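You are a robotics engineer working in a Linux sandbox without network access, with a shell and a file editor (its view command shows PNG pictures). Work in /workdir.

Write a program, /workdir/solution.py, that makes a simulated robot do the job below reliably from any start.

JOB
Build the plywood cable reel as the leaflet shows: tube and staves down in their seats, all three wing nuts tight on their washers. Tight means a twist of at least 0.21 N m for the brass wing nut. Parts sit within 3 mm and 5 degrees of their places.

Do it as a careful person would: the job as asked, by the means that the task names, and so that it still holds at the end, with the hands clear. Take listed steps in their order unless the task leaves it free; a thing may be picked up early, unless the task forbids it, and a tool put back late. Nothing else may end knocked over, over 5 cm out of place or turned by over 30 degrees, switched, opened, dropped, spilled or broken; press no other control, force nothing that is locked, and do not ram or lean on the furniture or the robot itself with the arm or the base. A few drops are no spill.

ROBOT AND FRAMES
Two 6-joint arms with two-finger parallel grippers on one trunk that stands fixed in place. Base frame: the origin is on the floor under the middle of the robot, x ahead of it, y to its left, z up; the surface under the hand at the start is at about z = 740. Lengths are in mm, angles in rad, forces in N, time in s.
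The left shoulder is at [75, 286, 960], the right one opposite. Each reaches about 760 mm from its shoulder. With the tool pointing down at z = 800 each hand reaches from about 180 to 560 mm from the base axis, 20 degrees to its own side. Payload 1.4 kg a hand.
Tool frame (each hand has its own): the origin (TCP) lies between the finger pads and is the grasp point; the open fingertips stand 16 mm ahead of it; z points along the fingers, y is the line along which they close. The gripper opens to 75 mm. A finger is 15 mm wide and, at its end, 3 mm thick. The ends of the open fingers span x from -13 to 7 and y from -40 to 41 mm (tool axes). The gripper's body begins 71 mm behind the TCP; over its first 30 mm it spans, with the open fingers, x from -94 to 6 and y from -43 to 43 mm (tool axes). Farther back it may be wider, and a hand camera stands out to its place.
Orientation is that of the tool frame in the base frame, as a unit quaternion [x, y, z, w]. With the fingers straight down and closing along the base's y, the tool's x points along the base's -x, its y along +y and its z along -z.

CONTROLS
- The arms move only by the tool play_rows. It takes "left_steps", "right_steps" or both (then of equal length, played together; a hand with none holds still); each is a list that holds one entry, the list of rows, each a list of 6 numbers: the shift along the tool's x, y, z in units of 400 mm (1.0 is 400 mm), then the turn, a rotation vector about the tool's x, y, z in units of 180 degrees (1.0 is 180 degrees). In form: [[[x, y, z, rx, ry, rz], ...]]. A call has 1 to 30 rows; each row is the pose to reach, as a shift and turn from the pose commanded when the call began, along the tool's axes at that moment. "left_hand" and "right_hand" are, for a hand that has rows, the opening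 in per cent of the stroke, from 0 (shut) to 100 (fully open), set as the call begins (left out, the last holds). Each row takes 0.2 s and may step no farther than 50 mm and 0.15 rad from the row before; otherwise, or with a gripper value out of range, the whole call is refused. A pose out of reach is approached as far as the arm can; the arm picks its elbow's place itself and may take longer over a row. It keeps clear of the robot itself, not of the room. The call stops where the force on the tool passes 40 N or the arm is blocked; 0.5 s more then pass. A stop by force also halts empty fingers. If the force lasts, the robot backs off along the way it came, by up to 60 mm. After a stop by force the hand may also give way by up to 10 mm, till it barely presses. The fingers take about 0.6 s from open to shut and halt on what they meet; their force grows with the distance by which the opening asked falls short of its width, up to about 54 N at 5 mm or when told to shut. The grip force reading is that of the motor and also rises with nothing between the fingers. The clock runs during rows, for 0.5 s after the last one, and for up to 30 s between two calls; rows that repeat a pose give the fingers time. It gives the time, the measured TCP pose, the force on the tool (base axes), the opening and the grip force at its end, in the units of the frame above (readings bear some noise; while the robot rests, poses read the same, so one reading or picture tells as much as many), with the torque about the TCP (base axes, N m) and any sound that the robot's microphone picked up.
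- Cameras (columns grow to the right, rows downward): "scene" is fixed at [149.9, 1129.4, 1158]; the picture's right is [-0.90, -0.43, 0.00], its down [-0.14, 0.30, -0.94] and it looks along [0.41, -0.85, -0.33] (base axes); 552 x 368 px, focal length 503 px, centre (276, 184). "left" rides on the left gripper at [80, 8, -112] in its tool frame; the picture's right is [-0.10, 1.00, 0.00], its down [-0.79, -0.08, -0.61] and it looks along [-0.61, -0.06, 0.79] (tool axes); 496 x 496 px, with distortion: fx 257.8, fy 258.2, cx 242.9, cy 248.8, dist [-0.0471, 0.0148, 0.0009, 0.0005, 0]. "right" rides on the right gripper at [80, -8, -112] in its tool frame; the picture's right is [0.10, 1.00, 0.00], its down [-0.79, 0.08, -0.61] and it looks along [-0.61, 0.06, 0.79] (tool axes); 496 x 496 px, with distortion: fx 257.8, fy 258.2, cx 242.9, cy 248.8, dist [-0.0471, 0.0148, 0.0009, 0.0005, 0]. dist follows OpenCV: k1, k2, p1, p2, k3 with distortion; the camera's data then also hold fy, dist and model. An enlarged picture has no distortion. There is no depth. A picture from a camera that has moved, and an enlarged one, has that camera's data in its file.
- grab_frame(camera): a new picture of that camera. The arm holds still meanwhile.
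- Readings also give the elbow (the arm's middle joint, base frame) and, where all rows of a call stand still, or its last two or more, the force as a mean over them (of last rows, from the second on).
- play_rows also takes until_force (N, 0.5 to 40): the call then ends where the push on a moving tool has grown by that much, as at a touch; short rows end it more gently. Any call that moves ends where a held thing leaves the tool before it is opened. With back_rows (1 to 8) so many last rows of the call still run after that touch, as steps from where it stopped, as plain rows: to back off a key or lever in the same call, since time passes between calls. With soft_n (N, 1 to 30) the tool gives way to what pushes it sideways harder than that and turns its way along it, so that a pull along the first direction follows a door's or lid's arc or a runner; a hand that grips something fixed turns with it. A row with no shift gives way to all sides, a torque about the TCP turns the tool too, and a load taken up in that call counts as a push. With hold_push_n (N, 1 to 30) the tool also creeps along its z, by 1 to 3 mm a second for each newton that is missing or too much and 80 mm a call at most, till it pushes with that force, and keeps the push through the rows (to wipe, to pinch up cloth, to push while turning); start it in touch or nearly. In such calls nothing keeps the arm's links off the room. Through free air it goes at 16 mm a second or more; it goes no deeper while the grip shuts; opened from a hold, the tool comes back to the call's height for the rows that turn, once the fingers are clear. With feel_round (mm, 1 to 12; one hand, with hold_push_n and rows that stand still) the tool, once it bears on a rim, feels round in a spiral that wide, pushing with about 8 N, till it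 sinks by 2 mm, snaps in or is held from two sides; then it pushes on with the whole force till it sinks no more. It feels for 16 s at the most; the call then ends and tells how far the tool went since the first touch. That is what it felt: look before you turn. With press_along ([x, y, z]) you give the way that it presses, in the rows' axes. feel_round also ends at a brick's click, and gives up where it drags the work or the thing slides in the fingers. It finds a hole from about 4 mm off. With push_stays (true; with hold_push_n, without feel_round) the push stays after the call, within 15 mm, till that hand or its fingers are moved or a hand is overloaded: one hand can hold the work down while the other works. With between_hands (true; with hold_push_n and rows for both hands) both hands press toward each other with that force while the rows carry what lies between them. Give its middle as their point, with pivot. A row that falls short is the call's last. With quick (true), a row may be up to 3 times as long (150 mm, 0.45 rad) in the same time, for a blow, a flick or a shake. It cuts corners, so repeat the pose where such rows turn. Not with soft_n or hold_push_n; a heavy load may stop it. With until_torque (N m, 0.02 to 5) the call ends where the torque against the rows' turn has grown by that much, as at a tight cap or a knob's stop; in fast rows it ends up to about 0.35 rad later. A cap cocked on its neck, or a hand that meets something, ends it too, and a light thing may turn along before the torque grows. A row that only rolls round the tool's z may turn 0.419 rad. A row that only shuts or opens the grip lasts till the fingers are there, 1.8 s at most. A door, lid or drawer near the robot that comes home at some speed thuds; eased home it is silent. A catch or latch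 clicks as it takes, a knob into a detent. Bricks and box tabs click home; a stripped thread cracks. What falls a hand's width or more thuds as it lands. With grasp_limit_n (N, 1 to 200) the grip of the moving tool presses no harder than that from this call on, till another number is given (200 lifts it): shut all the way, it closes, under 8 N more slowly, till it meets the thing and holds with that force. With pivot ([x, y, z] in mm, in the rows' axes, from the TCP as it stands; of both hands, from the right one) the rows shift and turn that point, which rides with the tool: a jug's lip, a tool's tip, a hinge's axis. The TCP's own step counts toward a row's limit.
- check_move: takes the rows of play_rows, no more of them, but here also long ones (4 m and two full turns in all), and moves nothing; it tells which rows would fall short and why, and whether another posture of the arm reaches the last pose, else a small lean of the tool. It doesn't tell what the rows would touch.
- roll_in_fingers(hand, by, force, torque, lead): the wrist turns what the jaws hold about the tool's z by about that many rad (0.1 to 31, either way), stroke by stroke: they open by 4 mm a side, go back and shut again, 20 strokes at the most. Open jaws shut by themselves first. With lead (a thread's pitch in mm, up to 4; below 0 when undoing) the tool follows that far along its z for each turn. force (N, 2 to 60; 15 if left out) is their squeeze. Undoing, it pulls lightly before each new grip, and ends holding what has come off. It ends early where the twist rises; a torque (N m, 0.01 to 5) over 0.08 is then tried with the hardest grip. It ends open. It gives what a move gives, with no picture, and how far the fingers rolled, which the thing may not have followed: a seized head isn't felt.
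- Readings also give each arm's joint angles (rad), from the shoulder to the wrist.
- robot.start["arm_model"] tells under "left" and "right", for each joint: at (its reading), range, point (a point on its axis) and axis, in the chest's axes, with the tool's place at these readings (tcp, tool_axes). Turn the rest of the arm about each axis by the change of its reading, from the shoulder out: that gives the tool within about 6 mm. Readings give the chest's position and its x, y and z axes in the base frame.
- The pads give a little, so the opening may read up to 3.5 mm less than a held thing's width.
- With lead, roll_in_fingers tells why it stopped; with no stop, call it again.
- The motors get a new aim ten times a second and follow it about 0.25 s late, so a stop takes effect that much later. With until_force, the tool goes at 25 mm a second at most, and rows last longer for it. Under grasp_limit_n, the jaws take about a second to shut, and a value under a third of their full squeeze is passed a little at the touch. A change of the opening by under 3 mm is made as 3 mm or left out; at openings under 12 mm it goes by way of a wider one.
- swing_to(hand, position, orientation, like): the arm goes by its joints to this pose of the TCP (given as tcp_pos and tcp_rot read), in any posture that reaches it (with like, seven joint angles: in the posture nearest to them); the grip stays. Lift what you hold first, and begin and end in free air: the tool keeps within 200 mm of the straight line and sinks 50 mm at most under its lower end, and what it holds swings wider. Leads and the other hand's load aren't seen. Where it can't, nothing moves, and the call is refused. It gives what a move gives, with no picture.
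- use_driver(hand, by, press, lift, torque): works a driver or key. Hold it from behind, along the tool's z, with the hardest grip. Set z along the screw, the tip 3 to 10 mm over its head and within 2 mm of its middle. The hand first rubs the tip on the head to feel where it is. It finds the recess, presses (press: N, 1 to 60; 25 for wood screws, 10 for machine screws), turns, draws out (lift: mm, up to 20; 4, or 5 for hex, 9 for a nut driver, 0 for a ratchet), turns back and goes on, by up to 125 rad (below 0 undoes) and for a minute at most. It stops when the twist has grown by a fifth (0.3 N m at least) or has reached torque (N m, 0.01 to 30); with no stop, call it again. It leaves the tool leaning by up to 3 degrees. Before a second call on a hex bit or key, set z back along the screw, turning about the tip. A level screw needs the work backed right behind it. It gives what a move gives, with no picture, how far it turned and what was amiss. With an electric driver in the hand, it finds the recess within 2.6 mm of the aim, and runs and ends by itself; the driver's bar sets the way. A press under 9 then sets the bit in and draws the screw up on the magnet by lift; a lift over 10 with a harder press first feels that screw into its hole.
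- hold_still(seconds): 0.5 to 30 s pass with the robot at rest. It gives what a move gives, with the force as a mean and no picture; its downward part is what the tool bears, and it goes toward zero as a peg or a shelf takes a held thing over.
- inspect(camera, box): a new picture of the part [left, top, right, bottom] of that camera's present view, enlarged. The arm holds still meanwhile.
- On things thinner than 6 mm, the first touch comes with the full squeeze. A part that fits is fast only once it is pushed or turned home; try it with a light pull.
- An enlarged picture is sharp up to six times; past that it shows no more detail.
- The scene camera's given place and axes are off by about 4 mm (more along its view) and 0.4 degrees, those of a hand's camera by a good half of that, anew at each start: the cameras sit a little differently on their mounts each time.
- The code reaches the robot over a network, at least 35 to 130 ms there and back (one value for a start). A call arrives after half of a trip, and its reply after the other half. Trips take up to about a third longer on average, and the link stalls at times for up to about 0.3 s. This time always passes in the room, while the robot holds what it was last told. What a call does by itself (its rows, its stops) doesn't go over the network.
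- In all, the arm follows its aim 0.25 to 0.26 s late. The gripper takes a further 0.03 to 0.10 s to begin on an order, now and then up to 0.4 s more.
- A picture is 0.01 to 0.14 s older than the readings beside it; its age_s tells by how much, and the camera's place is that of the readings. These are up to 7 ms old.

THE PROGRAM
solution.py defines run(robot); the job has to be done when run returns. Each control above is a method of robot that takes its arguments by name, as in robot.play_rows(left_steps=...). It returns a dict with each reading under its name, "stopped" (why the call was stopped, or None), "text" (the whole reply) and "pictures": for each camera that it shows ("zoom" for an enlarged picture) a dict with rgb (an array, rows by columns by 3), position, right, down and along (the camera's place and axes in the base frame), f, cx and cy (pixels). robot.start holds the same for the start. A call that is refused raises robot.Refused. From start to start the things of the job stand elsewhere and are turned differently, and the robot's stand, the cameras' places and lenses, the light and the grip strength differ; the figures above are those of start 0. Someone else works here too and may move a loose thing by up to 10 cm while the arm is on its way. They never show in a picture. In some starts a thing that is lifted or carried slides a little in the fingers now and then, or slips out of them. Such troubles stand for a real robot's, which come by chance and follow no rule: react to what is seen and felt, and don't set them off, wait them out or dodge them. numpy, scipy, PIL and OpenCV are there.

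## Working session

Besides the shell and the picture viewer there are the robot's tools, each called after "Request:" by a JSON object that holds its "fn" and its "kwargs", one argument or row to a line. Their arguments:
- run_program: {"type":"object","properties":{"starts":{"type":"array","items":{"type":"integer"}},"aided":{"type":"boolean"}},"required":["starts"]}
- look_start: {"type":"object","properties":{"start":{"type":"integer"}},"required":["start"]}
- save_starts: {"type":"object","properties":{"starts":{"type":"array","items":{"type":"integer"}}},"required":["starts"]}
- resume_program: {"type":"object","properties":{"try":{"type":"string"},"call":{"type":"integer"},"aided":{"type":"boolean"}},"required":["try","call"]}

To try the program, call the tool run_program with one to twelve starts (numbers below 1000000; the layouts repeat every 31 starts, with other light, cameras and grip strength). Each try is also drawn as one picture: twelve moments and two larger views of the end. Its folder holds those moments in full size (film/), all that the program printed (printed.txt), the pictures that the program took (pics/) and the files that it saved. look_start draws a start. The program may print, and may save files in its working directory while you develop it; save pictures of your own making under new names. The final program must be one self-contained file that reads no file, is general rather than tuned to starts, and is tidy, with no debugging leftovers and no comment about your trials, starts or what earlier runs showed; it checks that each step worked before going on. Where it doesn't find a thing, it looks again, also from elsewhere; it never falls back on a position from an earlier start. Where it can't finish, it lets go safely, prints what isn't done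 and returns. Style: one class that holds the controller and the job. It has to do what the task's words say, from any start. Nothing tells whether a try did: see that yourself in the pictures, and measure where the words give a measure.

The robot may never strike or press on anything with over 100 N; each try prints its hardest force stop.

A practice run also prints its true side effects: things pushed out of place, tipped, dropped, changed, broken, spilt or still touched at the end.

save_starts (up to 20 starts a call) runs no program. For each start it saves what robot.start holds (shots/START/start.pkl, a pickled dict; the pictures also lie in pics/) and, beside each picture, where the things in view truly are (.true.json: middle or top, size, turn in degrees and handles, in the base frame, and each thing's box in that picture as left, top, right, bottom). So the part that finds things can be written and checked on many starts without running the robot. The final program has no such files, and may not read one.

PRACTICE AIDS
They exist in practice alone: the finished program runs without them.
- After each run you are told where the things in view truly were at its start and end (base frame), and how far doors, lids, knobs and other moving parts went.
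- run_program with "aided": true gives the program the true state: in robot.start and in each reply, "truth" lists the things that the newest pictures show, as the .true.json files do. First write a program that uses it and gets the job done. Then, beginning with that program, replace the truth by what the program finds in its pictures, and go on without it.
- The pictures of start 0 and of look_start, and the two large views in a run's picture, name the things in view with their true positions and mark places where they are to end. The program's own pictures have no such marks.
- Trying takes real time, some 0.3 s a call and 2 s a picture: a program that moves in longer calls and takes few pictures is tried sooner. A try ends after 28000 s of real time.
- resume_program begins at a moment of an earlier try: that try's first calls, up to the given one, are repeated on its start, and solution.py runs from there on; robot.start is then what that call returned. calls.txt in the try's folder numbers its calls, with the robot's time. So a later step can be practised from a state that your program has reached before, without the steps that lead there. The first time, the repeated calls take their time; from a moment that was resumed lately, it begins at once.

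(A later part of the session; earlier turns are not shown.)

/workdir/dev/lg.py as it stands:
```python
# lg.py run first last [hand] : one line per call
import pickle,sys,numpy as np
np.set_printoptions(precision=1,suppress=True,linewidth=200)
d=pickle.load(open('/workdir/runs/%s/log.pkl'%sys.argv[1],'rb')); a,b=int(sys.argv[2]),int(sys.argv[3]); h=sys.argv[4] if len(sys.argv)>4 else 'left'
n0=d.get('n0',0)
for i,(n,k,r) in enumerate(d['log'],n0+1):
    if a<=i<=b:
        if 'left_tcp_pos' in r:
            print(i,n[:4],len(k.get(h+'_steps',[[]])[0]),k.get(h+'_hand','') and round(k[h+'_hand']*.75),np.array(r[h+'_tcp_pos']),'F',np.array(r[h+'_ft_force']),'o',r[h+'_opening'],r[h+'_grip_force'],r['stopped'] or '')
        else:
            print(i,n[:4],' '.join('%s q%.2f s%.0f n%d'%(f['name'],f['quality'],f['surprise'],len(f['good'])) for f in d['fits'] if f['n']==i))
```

Request:
{"fn": "run_program", "kwargs": {
  "starts": [26,27,29,30],
  "aided": true
}}

```text
start 26: the program ran to its end; ended at 1190 s after 956 calls; force stops 1, the hardest at 40 N; side effects: none; picture: runs/026_start26/film.png
truly, at the start (base frame, mm): bottom flange with tie rods middle [391.0, 218.0, 820.0], turned -94.0 degrees; arbor tube middle [632.0, 237.0, 808.0], turned -10.0 degrees; drum stave middle [284.0, -225.0, 803.0], turned 42.0 degrees; drum stave middle [386.0, -182.0, 803.0], turned 0.0 degrees; drum stave middle [590.0, -233.0, 803.0], turned -123.0 degrees; top flange middle [459.0, 599.0, 768.0], turned -167.0 degrees; hub plate middle [509.0, -25.0, 748.0], turned -91.0 degrees; wide washer middle [325.0, 27.0, 757.0], turned -78.0 degrees; wide washer middle [334.0, -16.0, 757.0], turned -78.0 degrees; wide washer middle [343.0, -59.0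, 757.0], turned -78.0 degrees; brass wing nut middle [442.0, -213.0, 745.0], turned 172.0 degrees; brass wing nut middle [410.0, -43.0, 745.0], turned 156.0 degrees; brass wing nut middle [464.0, -143.0, 745.0], turned -25.0 degrees; hardware board middle [300.0, -23.0, 748.0], turned -78.0 degrees; flange rest middle [480.0, 547.0, 752.0], turned -64.0 degrees
truly, at the end (base frame, mm): bottom flange with tie rods middle [385.0, 219.0, 820.0], turned -94.0 degrees; drum stave middle [439.0, 216.0, 809.0], turned -3.0 degrees; drum stave middle [361.0, 268.0, 809.0], turned 116.0 degrees; drum stave middle [359.0, 178.0, 815.0], turned -126.0 degrees; top flange middle [393.0, 217.0, 908.0], turned 26.0 degrees; brass wing nut middle [442.0, -213.0, 745.0], turned 172.0 degrees; brass wing nut middle [464.0, -143.0, 745.0], turned -25.0 degrees; flange rest middle [479.0, 547.0, 752.0], turned -64.0 degrees
167s] stave 0 seated True [ 0.17 -0.01 -0.82 -0.07 -0.02  0.17] -0.74
[113 167s] END stave 0 done
[113 167s] plan stave 1 r123/4 0s
[120 180s] plan stave 1 r136/5 0s
[131 194s] stave 1 lowered 5.92
[132 195s] stave 1 pressed -1.45
a pose is out of reach
[134 196s] END stave 1 done
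[134 196s] plan top l1/3 0s
   STOP 141 stopped in row 1 (left hand): the force on the tool passed its limit at 40 N (the readings are from after the stop); the commanded pose is now the measured one
   TEXT 141 stopped in row 1 (left hand): the force on the tool passed its limit at 40 N (the readings are from after the stop); the commanded pose is now the measured one
the move was cut short: stopped in row 1 (left hand): the force on the tool passed its limit at 40 N (the readings are from after the stop); the commanded pose is now the measured one
[145 216s] plan top l116/3 0s
[156 233s] plan top l120/1 0s
[162 244s] top lowered 11.28
[163 246s] top pressed 11.02
[168 251s] top seated True [-0.57  0.73  7.98 -5.16 -1.83  0.1 ] 20.88
the top is not down in its seat
[168 251s] plan top l36/2 0s
[177 270s] plan top l120/1 0s
[183 276s] top lowered -5.29
[189 282s] top lowered -5.72
[223 314s] top lowered -6.46
[257 346s] top lowered -6.94
[291 381s] top lowered -5.41
[310 399s] top lowered -5.78
the top doesn't go in
[312 402s] plan top l120/2 0s
[321 409s] top lowered -5.41
[324 413s] top lowered -5.7
[358 447s] top lowered -6.05
[392 481s] top lowered -6.33
[426 514s] top lowered -6.06
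[454 541s] top lowered -6.1
the top doesn't go in
[456 544s] plan top l120/2 0s
[493 581s] top lowered 10.13
[494 583s] top pressed 8.23
[499 587s] top seated True [-1.88  0.83  8.05 -5.09 -1.26 -0.02] 20.41
the top is not down in its seat
[499 587s] plan top l41/2 0s
the jaws missed the top
[509 605s] plan top l36/2 0s
[518 620s] plan top l120/2 0s
[529 631s] top lowered -6.11
[563 665s] top lowered -6.74
[597 698s] top lowered -6.97
[631 737s] top lowered -6.9
[665 779s] top lowered -7.28
[699 820s] top lowered -7.59
the top doesn't go in
the top is nowhere to be seen
[730 860s] END top 
the top could not be brought to its place
the top is nowhere to be seen
the top is nowhere to be seen
the top is nowhere to be seen
the top is nowhere to be seen
the top is nowhere to be seen
the top is nowhere to be seen
the top is nowhere to be seen
the top is nowhere to be seen
[954 1181s] END top 
the top could not be brought to its place
not done: top, hub, washer 0, washer 1, washer 2, nut 0, nut 1, nut 2

start 27: the program ran to its end; ended at 566 s after 435 calls; force stops 0; side effects: rl washer2 is still touched; picture: runs/026_start27/film.png
truly, at the start (base frame, mm): bottom flange with tie rods middle [502.0, 247.0, 820.0], turned -90.0 degrees; arbor tube middle [686.0, 160.0, 808.0], turned -17.0 degrees; drum stave middle [382.0, -236.0, 803.0], turned -167.0 degrees; drum stave middle [532.0, -257.0, 803.0], turned 173.0 degrees; drum stave middle [682.0, -178.0, 803.0], turned -29.0 degrees; top flange middle [505.0, 613.0, 767.0], turned -138.0 degrees; hub plate middle [597.0, 6.0, 748.0], turned -82.0 degrees; wide washer middle [451.0, 69.0, 757.0], turned -93.0 degrees; wide washer middle [448.0, 25.0, 757.0], turned -93.0 degrees; wide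 washer middle [446.0, -19.0, 757.0], turned -93.0 degrees; brass wing nut middle [431.0, -125.0, 745.0], turned -3.0 degrees; brass wing nut middle [343.0, -122.0, 745.0], turned 52.0 degrees; brass wing nut middle [539.0, -120.0, 745.0], turned -45.0 degrees; hardware board middle [413.0, 27.0, 748.0], turned -93.0 degrees
truly, at the end (base frame, mm): bottom flange with tie rods middle [422.0, 252.0, 820.0], turned -95.0 degrees; arbor tube middle [422.0, 252.0, 814.0], turned 53.0 degrees; drum stave middle [476.0, 248.0, 809.0], turned -4.0 degrees; drum stave middle [391.0, 208.0, 809.0], turned -124.0 degrees; drum stave middle [398.0, 301.0, 809.0], turned 116.0 degrees; top flange middle [423.0, 252.0, 875.0], turned 145.0 degrees; hub plate middle [422.0, 252.0, 892.0], turned -94.0 degrees; wide washer middle [451.0, 68.0, 757.0], turned -93.0 degrees; wide washer middle [449.0, 24.0, 757.0], turned -93.0 degrees; wide washer middle [390.0, 212.0, 933.0], turned -112.0 degrees; brass wing nut middle [539.0, -120.0, 745.0], turned -45.0 degrees; hardware board middle [414.0, 26.0, 748.0], turned -93.0 degrees; flange rest middle [538.0, 555.0, 752.0], turned -65.0 degrees
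ube l235/4 0s
[39 62s] plan tube l240/3 0s
[56 80s] tube lowered 6.19
[57 81s] tube pressed -0.38
[62 86s] tube seated True [-0.05 -0.22 -0.21  0.07  0.23  0.01] -0.15
[62 86s] END tube done
[62 86s] plan stave 0 l40/8 0s
[69 100s] plan stave 0 l136/12 l11/0 0s
[76 111s] plan stave 0 l11/0 0s
[83 120s] plan stave 0 l136/0 0s
[99 138s] stave 0 lowered 1.02
[105 143s] stave 0 lowered 7.18
[106 144s] stave 0 pressed -1.59
[111 148s] stave 0 seated True [-0.72  0.19 -0.8  -0.05  0.05  0.12] -0.78
[111 148s] END stave 0 done
[111 148s] plan stave 2 r94/11 l116/1 0s
[122 165s] plan stave 2 r136/11 l11/0 0s
[129 178s] plan stave 2 l11/0 0s
[138 195s] plan stave 2 l136/1 0s
[149 208s] stave 2 lowered 7.46
[150 209s] stave 2 pressed -1.95
[155 213s] stave 2 seated True [-0.59 -0.25 -0.45 -0.05  0.26 -0.08] -0.57
[155 213s] END stave 2 done
[155 213s] plan stave 1 r12/13 l117/3 0s
[162 228s] plan stave 1 r136/12 l116/0 0s
[169 240s] plan stave 1 l116/0 0s
[180 260s] plan stave 1 l136/1 0s
[188 271s] stave 1 lowered 6.08
[189 272s] stave 1 pressed -0.92
[194 276s] stave 1 seated True [-0.12 -0.37 -0.71 -0.1   0.09  0.39] -0.67
[194 276s] END stave 1 done
[194 276s] plan top l22/4 0s
[203 294s] plan top l120/2 0s
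[213 305s] top lowered 9.71
[214 308s] top pressed 5.14
[219 312s] top seated True [0.3  0.13 0.06 0.14 0.01 0.16] 0.39
[219 312s] END top done
[219 312s] plan hub l157/4 0s
[230 327s] plan hub l216/2 0s
[238 336s] hub lowered 8.97
[239 337s] hub pressed -0.65
[244 341s] hub seated True [ 0.01  0.23 -0.64 -0.13  0.01  0.42] -0.5
[244 341s] END hub done
[244 341s] plan washer 2 l4/16 1s
[255 358s] plan washer 2 l168/7 0s
[263 367s] washer 2 lowered 2.48
[297 398s] washer 2 lowered 2.53
[331 430s] washer 2 lowered 0.31
[365 471s] washer 2 lowered -13.89
[399 513s] washer 2 lowered -15.77
[433 562s] washer 2 lowered -23.27
the washer 2 doesn't go in
no way to move the washer 2
no way to move the washer 2
no way to move the washer 2
no way to move the washer 2
no way to move the washer 2
no way to move the washer 2
no way to move the washer 2
[435 566s] END washer 2 
the washer 2 could not be brought to its place
no way to move the washer 2
no way to move the washer 2
no way to move the washer 2
no way to move the washer 2
no way to move the washer 2
no way to move the washer 2
no way to move the washer 2
no way to move the washer 2
[435 566s] END washer 2 
the washer 2 could not be brought to its place
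not done: washer 0, washer 1, washer 2, nut 0, nut 1, nut 2

start 29: the program ran to its end; ended at 1177 s after 829 calls; force stops 0; side effects: none; picture: runs/026_start29/film.png
truly, at the start (base frame, mm): bottom flange with tie rods middle [475.0, 100.0, 820.0], turned -90.0 degrees; arbor tube middle [669.0, 2.0, 808.0], turned 88.0 degrees; drum stave middle [268.0, -170.0, 803.0], turned -176.0 degrees; drum stave middle [436.0, -282.0, 803.0], turned 0.0 degrees; drum stave middle [520.0, -231.0, 803.0], turned -160.0 degrees; top flange middle [520.0, 449.0, 768.0], turned 7.0 degrees; hub plate middle [665.0, -246.0, 748.0], turned 99.0 degrees; wide washer middle [414.0, -84.0, 757.0], turned -94.0 degrees; wide washer middle [411.0, -128.0, 757.0], turned -94.0 degrees; wide washer middle [408.0, -172.0, 757.0], turned -94.0 degrees; brass wing nut middle [310.0, 93.0, 745.0], turned 67.0 degrees; brass wing nut middle [377.0, -337.0, 745.0], turned -86.0 degrees; brass wing nut middle [358.0, -242.0, 745.0], turned 102.0 degrees; hardware board middle [376.0, -126.0, 748.0], turned -94.0 degrees; flange rest middle [505.0, 433.0, 752.0], turned -102.0 degrees
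truly, at the end (base frame, mm): bottom flange with tie rods middle [400.0, 126.0, 820.0], turned -89.0 degrees; arbor tube middle [400.0, 126.0, 814.0], turned 149.0 degrees; drum stave middle [373.0, 173.0, 809.0], turned 120.0 degrees; drum stave middle [454.0, 127.0, 809.0], turned 1.0 degrees; drum stave middle [375.0, 79.0, 809.0], turned -119.0 degrees; top flange middle [400.0, 126.0, 875.0], turned 31.0 degrees; hub plate middle [400.0, 125.0, 892.0], turned 151.0 degrees; wide washer middle [448.0, 127.0, 887.0], turned -34.0 degrees; wide washer middle [376.0, 168.0, 887.0], turned -81.0 degrees; wide washer middle [377.0, 84.0, 887.0], turned -79.0 degrees; brass wing nut middle [375.0, 168.0, 897.0], turned 32.0 degrees; brass wing nut middle [448.0, 127.0, 897.0], turned -158.0 degrees; flange rest middle [505.0, 433.0, 752.0], turned -102.0 degrees; hardware board middle [377.0, -122.0, 748.0], turned -93.0 degrees
d 5.57
[516 644s] nut 0 started -6.05
[521 652s] nut 0 stroke -5.79 1.6 3.0 []
[526 660s] nut 0 stroke -6.18 -1.39 3.14 []
[531 669s] nut 0 stroke -6.68 1.77 3.15 []
[536 678s] nut 0 stroke -7.16 -1.36 3.16 []
[541 686s] nut 0 stroke -7.66 1.78 3.16 []
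[546 695s] nut 0 stroke -8.15 -1.37 3.16 []
[551 703s] nut 0 stroke -8.66 1.77 3.15 []
[556 711s] nut 0 stroke -9.16 -1.37 3.16 []
[565 726s] nut 0 stroke -9.67 1.79 3.16 [ 0.06  0.03  0.04 -0.   -0.01]
[574 740s] nut 0 stroke -10.19 -1.34 3.17 [-0.01  0.04  0.02  0.01  0.02]
[583 755s] nut 0 stroke -10.7 1.83 3.18 [ 0.01  0.02  0.02  0.03 -0.05]
[589 764s] nut 0 stroke -11.1 -1.24 1.14 [0.24 0.44]
[593 768s] END nut 0 done
[593 768s] plan nut 2 r2/21 l1/5 1s
[601 783s] plan nut 2 r226/17 l1/5 1s
[608 797s] plan nut 2 l1/5 1s
[616 816s] plan nut 2 l226/1 1s
[624 825s] nut 2 lowered 5.64
[626 831s] nut 2 started -5.61
[631 839s] nut 2 stroke -5.81 -1.84 2.91 []
[636 848s] nut 2 stroke -6.27 1.55 3.14 []
[641 856s] nut 2 stroke -6.76 -1.58 3.16 []
[646 865s] nut 2 stroke -7.27 1.57 3.16 []
[651 873s] nut 2 stroke -7.76 -1.57 3.16 []
[656 881s] nut 2 stroke -8.24 1.56 3.16 []
[661 889s] nut 2 stroke -8.73 -1.58 3.16 []
[666 898s] nut 2 stroke -9.24 1.57 3.16 []
[674 911s] nut 2 stroke -9.74 -1.57 3.16 [ 0.02 -0.    0.    0.02]
[682 924s] nut 2 stroke -10.24 1.57 3.16 [ 0.01  0.03  0.01 -0.02]
[691 939s] nut 2 stroke -10.7 -1.56 3.16 [ 0.05  0.03  0.04 -0.02  0.02]
[698 950s] nut 2 stroke -11.03 1.59 1.35 [0.21 0.34 0.4 ]
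[702 954s] END nut 2 done
[702 954s] plan nut 1 r5/37 r2/22 l1/6 2s
[710 969s] plan nut 1 r226/34 r2/22 l1/6 2s
[717 983s] plan nut 1 r2/22 l1/6 1s
[725 999s] plan nut 1 r226/19 l1/6 1s
[733 1016s] plan nut 1 l1/6 1s
[741 1035s] plan nut 1 l226/2 1s
[749 1044s] nut 1 lowered 3.42
[751 1050s] nut 1 started -5.42
[756 1058s] nut 1 stroke -5.62 -1.57 3.0 []
[761 1066s] nut 1 stroke -6.07 1.73 3.14 []
[766 1075s] nut 1 stroke -6.56 -1.4 3.16 []
[771 1083s] nut 1 stroke -7.06 1.74 3.15 []
[776 1092s] nut 1 stroke -7.56 -1.4 3.15 []
[781 1100s] nut 1 stroke -8.06 1.75 3.16 []
[786 1108s] nut 1 stroke -8.54 -1.39 3.16 []
[791 1117s] nut 1 stroke -9.06 1.76 3.16 []
[800 1131s] nut 1 stroke -9.51 -1.38 3.17 [ 0.06 -0.    0.02  0.05  0.01]
[809 1146s] nut 1 stroke -9.99 1.77 3.16 [ 0.05  0.04  0.05  0.04 -0.02]
[818 1161s] nut 1 stroke -10.46 -1.34 3.18 [ 0.04  0.02  0.06  0.04 -0.01]
[824 1170s] nut 1 stroke -10.94 1.82 1.3 [0.16 0.36]
[828 1174s] END nut 1 done
the reel is built and its nuts are tight

start 30: the program ran to its end; ended at 1223 s after 803 calls; force stops 0; side effects: none; picture: runs/026_start30/film.png
truly, at the start (base frame, mm): bottom flange with tie rods middle [535.0, 266.0, 820.0], turned -88.0 degrees; arbor tube middle [722.0, 282.0, 808.0], turned 58.0 degrees; drum stave middle [501.0, -92.0, 803.0], turned 98.0 degrees; drum stave middle [471.0, -220.0, 803.0], turned -9.0 degrees; drum stave middle [694.0, -199.0, 803.0], turned 43.0 degrees; top flange middle [430.0, 583.0, 768.0], turned -11.0 degrees; hub plate middle [664.0, -4.0, 748.0], turned -71.0 degrees; wide washer middle [443.0, 71.0, 757.0], turned -90.0 degrees; wide washer middle [443.0, 27.0, 757.0], turned -90.0 degrees; wide washer middle [443.0, -17.0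, 757.0], turned -90.0 degrees; brass wing nut middle [340.0, 252.0, 745.0], turned 74.0 degrees; brass wing nut middle [388.0, -168.0, 745.0], turned -129.0 degrees; brass wing nut middle [346.0, -274.0, 745.0], turned 26.0 degrees; hardware board middle [408.0, 27.0, 748.0], turned -90.0 degrees
truly, at the end (base frame, mm): bottom flange with tie rods middle [434.0, 273.0, 820.0], turned -93.0 degrees; arbor tube middle [434.0, 273.0, 814.0], turned -3.0 degrees; drum stave middle [409.0, 321.0, 809.0], turned 118.0 degrees; drum stave middle [405.0, 228.0, 809.0], turned -123.0 degrees; top flange middle [435.0, 274.0, 875.0], turned -93.0 degrees; hub plate middle [434.0, 274.0, 892.0], turned -93.0 degrees; wide washer middle [412.0, 316.0, 887.0], turned -18.0 degrees; wide washer middle [482.0, 271.0, 887.0], turned -33.0 degrees; wide washer middle [408.0, 233.0, 887.0], turned -78.0 degrees; brass wing nut middle [412.0, 316.0, 897.0], turned 50.0 degrees; brass wing nut middle [482.0, 271.0, 897.0], turned -140.0 degrees; flange rest middle [429.0, 551.0, 752.0], turned -110.0 degrees
3 619s] plan nut 2 r226/17 l1/4 1s
[470 634s] plan nut 2 l1/4 1s
[480 655s] plan nut 2 l226/1 1s
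[486 664s] nut 2 lowered 4.09
[488 670s] nut 2 started -6.16
[493 679s] nut 2 stroke -5.61 -1.28 3.01 []
[498 688s] nut 2 stroke -5.97 2.04 3.14 []
[504 698s] nut 2 stroke -6.4 -0.81 3.47 []
[509 707s] nut 2 stroke -6.93 2.05 3.14 []
[515 717s] nut 2 stroke -7.41 -0.82 3.46 []
[520 726s] nut 2 stroke -7.92 2.05 3.14 []
[526 736s] nut 2 stroke -8.37 -0.83 3.46 []
[531 745s] nut 2 stroke -8.93 2.06 3.14 []
[541 762s] nut 2 stroke -9.41 -0.81 3.47 [ 0.02 -0.02  0.03  0.03  0.01]
[551 780s] nut 2 stroke -9.91 2.35 3.49 [ 0.04  0.02  0.03  0.02 -0.02]
[561 796s] nut 2 stroke -10.42 -0.78 3.5 [0.04 0.02 0.04 0.02 0.02]
[569 809s] nut 2 stroke -10.93 2.37 1.67 [0.1  0.28 0.37]
[573 813s] END nut 2 done
[573 813s] plan nut 0 l2/24 l0/5 1s
[580 828s] plan nut 0 l226/17 l0/5 1s
[587 844s] plan nut 0 l0/5 1s
[595 860s] plan nut 0 l226/2 1s
[603 868s] nut 0 lowered 3.73
[605 874s] nut 0 started -6.09
[610 883s] nut 0 stroke -5.76 2.13 3.03 []
[615 892s] nut 0 stroke -6.15 -0.85 3.14 []
[621 902s] nut 0 stroke -6.58 2.58 3.48 []
[626 910s] nut 0 stroke -7.13 -0.81 3.14 []
[631 919s] nut 0 stroke -7.58 2.57 3.23 []
[636 929s] nut 0 stroke -8.07 -0.57 3.38 []
[642 939s] nut 0 stroke -8.57 2.59 3.49 []
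[647 948s] nut 0 stroke -9.13 -0.85 3.14 []
[657 966s] nut 0 stroke -9.59 2.57 3.47 [0.04 0.03 0.06 0.05 0.06]
[667 983s] nut 0 stroke -10.1 -0.53 3.51 [0.05 0.05 0.05 0.1  0.07]
[677 1001s] nut 0 stroke -10.63 2.6 3.5 [0.04 0.06 0.08 0.09 0.06]
[685 1013s] nut 0 stroke -11.05 -0.53 1.58 [0.11 0.32 0.36]
[689 1018s] END nut 0 done
[689 1018s] plan nut 1 r2/24 l1/6 1s
[699 1038s] plan nut 1 r226/18 l1/6 1s
[706 1053s] plan nut 1 l1/6 1s
[715 1074s] plan nut 1 l226/2 1s
[723 1083s] nut 1 lowered 3.77
[725 1089s] nut 1 started -5.72
[730 1098s] nut 1 stroke -5.37 -1.29 2.85 []
[735 1107s] nut 1 stroke -5.76 2.18 3.16 []
[741 1118s] nut 1 stroke -6.2 -0.7 3.46 []
[746 1126s] nut 1 stroke -6.72 2.16 3.14 []
[752 1136s] nut 1 stroke -7.2 -0.69 3.47 []
[757 1145s] nut 1 stroke -7.74 2.21 3.14 []
[762 1154s] nut 1 stroke -8.2 -0.69 3.23 []
[767 1163s] nut 1 stroke -8.72 2.45 3.38 []
[773 1173s] nut 1 stroke -9.21 -0.68 3.48 []
[782 1188s] nut 1 stroke -9.74 2.18 3.14 [0.03 0.03 0.08 0.02 0.03]
[792 1206s] nut 1 stroke -10.22 -0.7 3.47 [ 0.05  0.03  0.05  0.03 -0.01]
[798 1215s] nut 1 stroke -10.75 2.27 1.27 [0.18 0.4 ]
[802 1220s] END nut 1 done
the reel is built and its nuts are tight
```

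```bash
cd /workdir; head -32 runs/026_start26/printed.txt | cut -c1-200; python3 dev/lg.py 026_start26 120 145 right | cut -c1-170; cat /tmp/dry1.txt | tr '|' '\n' | grep -E '!!!|SHADE|^[0-9]+ '
```

```text
[19 16s] survey nut 2:0.69
[19 16s] stationed [391. 218. 747.]
[19 16s] plan tube l235/4 1s
[27 50s] plan tube l240/4 0s
[37 64s] tube lowered 5.87
[38 66s] tube pressed -0.6
[43 70s] tube seated True [ 0.27  0.21 -0.25 -0.05 -0.11 -0.  ] -0.21
[43 70s] END tube done
[43 70s] plan stave 2 r12/3 0s
[50 85s] plan stave 2 r136/3 0s
[86 126s] stave 2 lowered 5.55
[87 127s] stave 2 pressed -0.44
[92 131s] stave 2 seated True [-0.42 -0.95 -0.56 -0.28  0.15  0.64] -0.37
[92 131s] END stave 2 done
[92 131s] plan stave 0 l116/0 0s
[99 149s] plan stave 0 l136/0 0s
[107 161s] stave 0 lowered 6.04
[108 162s] stave 0 pressed -1.44
[113 167s] stave 0 seated True [ 0.17 -0.01 -0.82 -0.07 -0.02  0.17] -0.74
[113 167s] END stave 0 done
[113 167s] plan stave 1 r123/4 0s
[120 180s] plan stave 1 r136/5 0s
[131 194s] stave 1 lowered 5.92
[132 195s] stave 1 pressed -1.45
a pose is out of reach
[134 196s] END stave 1 done
[134 196s] plan top l1/3 0s
   STOP 141 stopped in row 1 (left hand): the force on the tool passed its limit at 40 N (the readings are from after the stop); the commanded pose is now the measured one
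   TEXT 141 stopped in row 1 (left hand): the force on the tool passed its limit at 40 N (the readings are from after the stop); the commanded pose is now the measured one
the move was cut short: stopped in row 1 (left hand): the force on the tool passed its limit at 40 N (the readings are from after the stop); the commanded pose is now the measured one
[145 216s] plan top l116/3 0s
[156 233s] plan top l120/1 0s
120 insp stave 1 q0.97 s9 n78
121 play 16  [379.9 144.3 898.9] F [-6.6 -8.8 -3.7] o 9.6 57.2 
122 insp stave 1 q0.83 s1 n78
123 insp reel q0.74 s1 n105 stave 0 q0.87 s2 n46 stave 2 q0.85 s0 n33 tube q0.80 s0 n49 rod 0 q0.45 s0 n85 rod 1 q0.65 s0 n85 rod 2 q0.34 s0 n38 stave 1 q0.82 s0 n78
124 play 7  [399.6 161.6 879.8] F [ 4.6  7.2 -1.9] o 9.6 57.1 
125 insp reel q0.68 s14 n19 stave 1 q0.90 s0 n59
126 play 3  [399.9 162.2 882.6] F [ 6.2 10.9 -1.6] o 9.6 56.6 
127 play 2  [398.8 162.5 879.3] F [-2.  -2.3 -2.5] o 9.6 57.0 
128 play 3  [399.8 164.  883.3] F [ 7.2 12.6 -0.4] o 9.6 56.8 
129 play 2  [399.2 163.3 882.1] F [ 0.1  0.5 -1.1] o 9.6 57.0 
130 insp reel q0.81 s1 n31 rod 1 q0.87 s0 n15 stave 1 q0.95 s0 n59
131 play 5  [398.7 163.3 871. ] F [-0.6  0.3  2.8] o 9.6 57.2 
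132 play 2  [397.1 165.8 870.3] F [2.5 3.8 4.8] o 9.6 57.3 
133 play 1  [398.3 165.6 876.2] F [ -7.6 -12.7  -1.9] o 9.6 56.6 
134 play 1 30 [400.5 168.2 881.6] F [1.6 3.2 1.7] o 29.4 0.2 
135 play 23  [ 264.9 -439.1  999.5] F [ 4.6 -1.9  2.4] o 29.4 0.1 
136 play 0  [ 264.8 -438.5  999.1] F [ 3.5 -1.3  2.1] o 29.4 0.1 
137 insp top q0.84 s6 n195
138 play 0  [ 264.7 -438.5  999.1] F [ 3.8 -1.4  3.6] o 29.4 0.0 
139 insp top q0.88 s2 n164
140 play 0  [ 264.5 -438.4  999. ] F [ 4.6 -2.7  2.2] o 29.4 0.1 
141 play 0  [ 264.7 -438.3  998.7] F [-0.2  0.5 -0.1] o 29.4 0.0 stopped in row 1 (left hand): the force on the tool passed its limit at 40 N (the readings are from after
142 swin 0  [ 264.7 -438.3  998.7] F [-0.5 -0.2 -0.8] o 29.4 0.0 
143 play 0  [ 264.7 -438.3  998.7] F [ 0.1 -0.1 -0.9] o 29.4 0.1 
144 play 0  [ 264.7 -438.3  998.7] F [0.  0.4 0.6] o 29.4 0.1 
145 play 0  [ 264.7 -438.3  998.7] F [-0.1 -0.4 -0.2] o 29.4 0.1 
12 hub 6 R(23>23,12,12) 1s 
 !!! nut 2 no way to move the nut 2
13 tube 4 L(29>29,11,15) 1s 
14 nut 1 9 L(6>7,14,15) 0s 
15 tube 0 L(0>0,6,19) 2s 
 !!! top no way to move the top 
16 tube 12 L(57>57,12,17) 1s 
 !!! top no way to move the top 
17 tube 11 L(69>69,15,15) L(0>0,12,28) 4s 
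 !!! top no way to move the top 
18 tube 4 L(43>43,12,13) 1s 
19 tube 4 L(43>43,12,23) 2s 
20 tube 3 L(29>29,11,17) 1s 
21 tube 11 L(57>57,13,13) L(0>0,11,17) 3s 
22 !!! shade no way to move the nut 2 
 !!! nut 2 no way to move the nut 2
23 tube 4 L(43>43,11,19) 2s 
```

View /workdir/runs/026_start26/film.png

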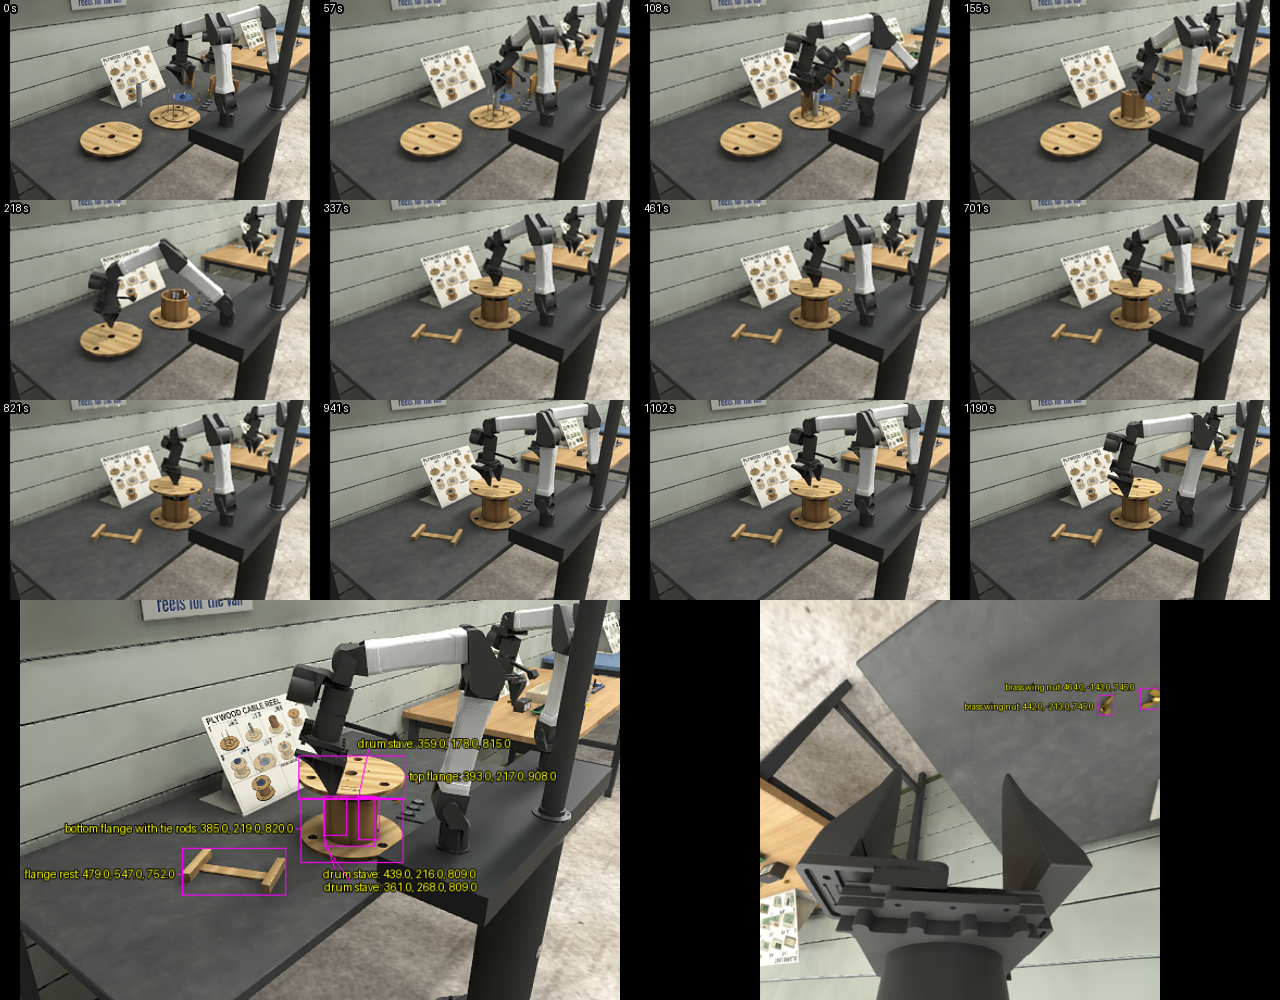

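```bash
cd /workdir; wc -l src/*.py
```

```text
   186 src/a_geo.py
   278 src/b_shapes.py
   189 src/c_vision.py
   207 src/d_estimate.py
   352 src/e_look.py
   229 src/f_move.py
   253 src/g_plan.py
   256 src/h_handle.py
   103 src/i_nuts.py
   183 src/j_job.py
   102 src/z_dev.py
  2338 total
```

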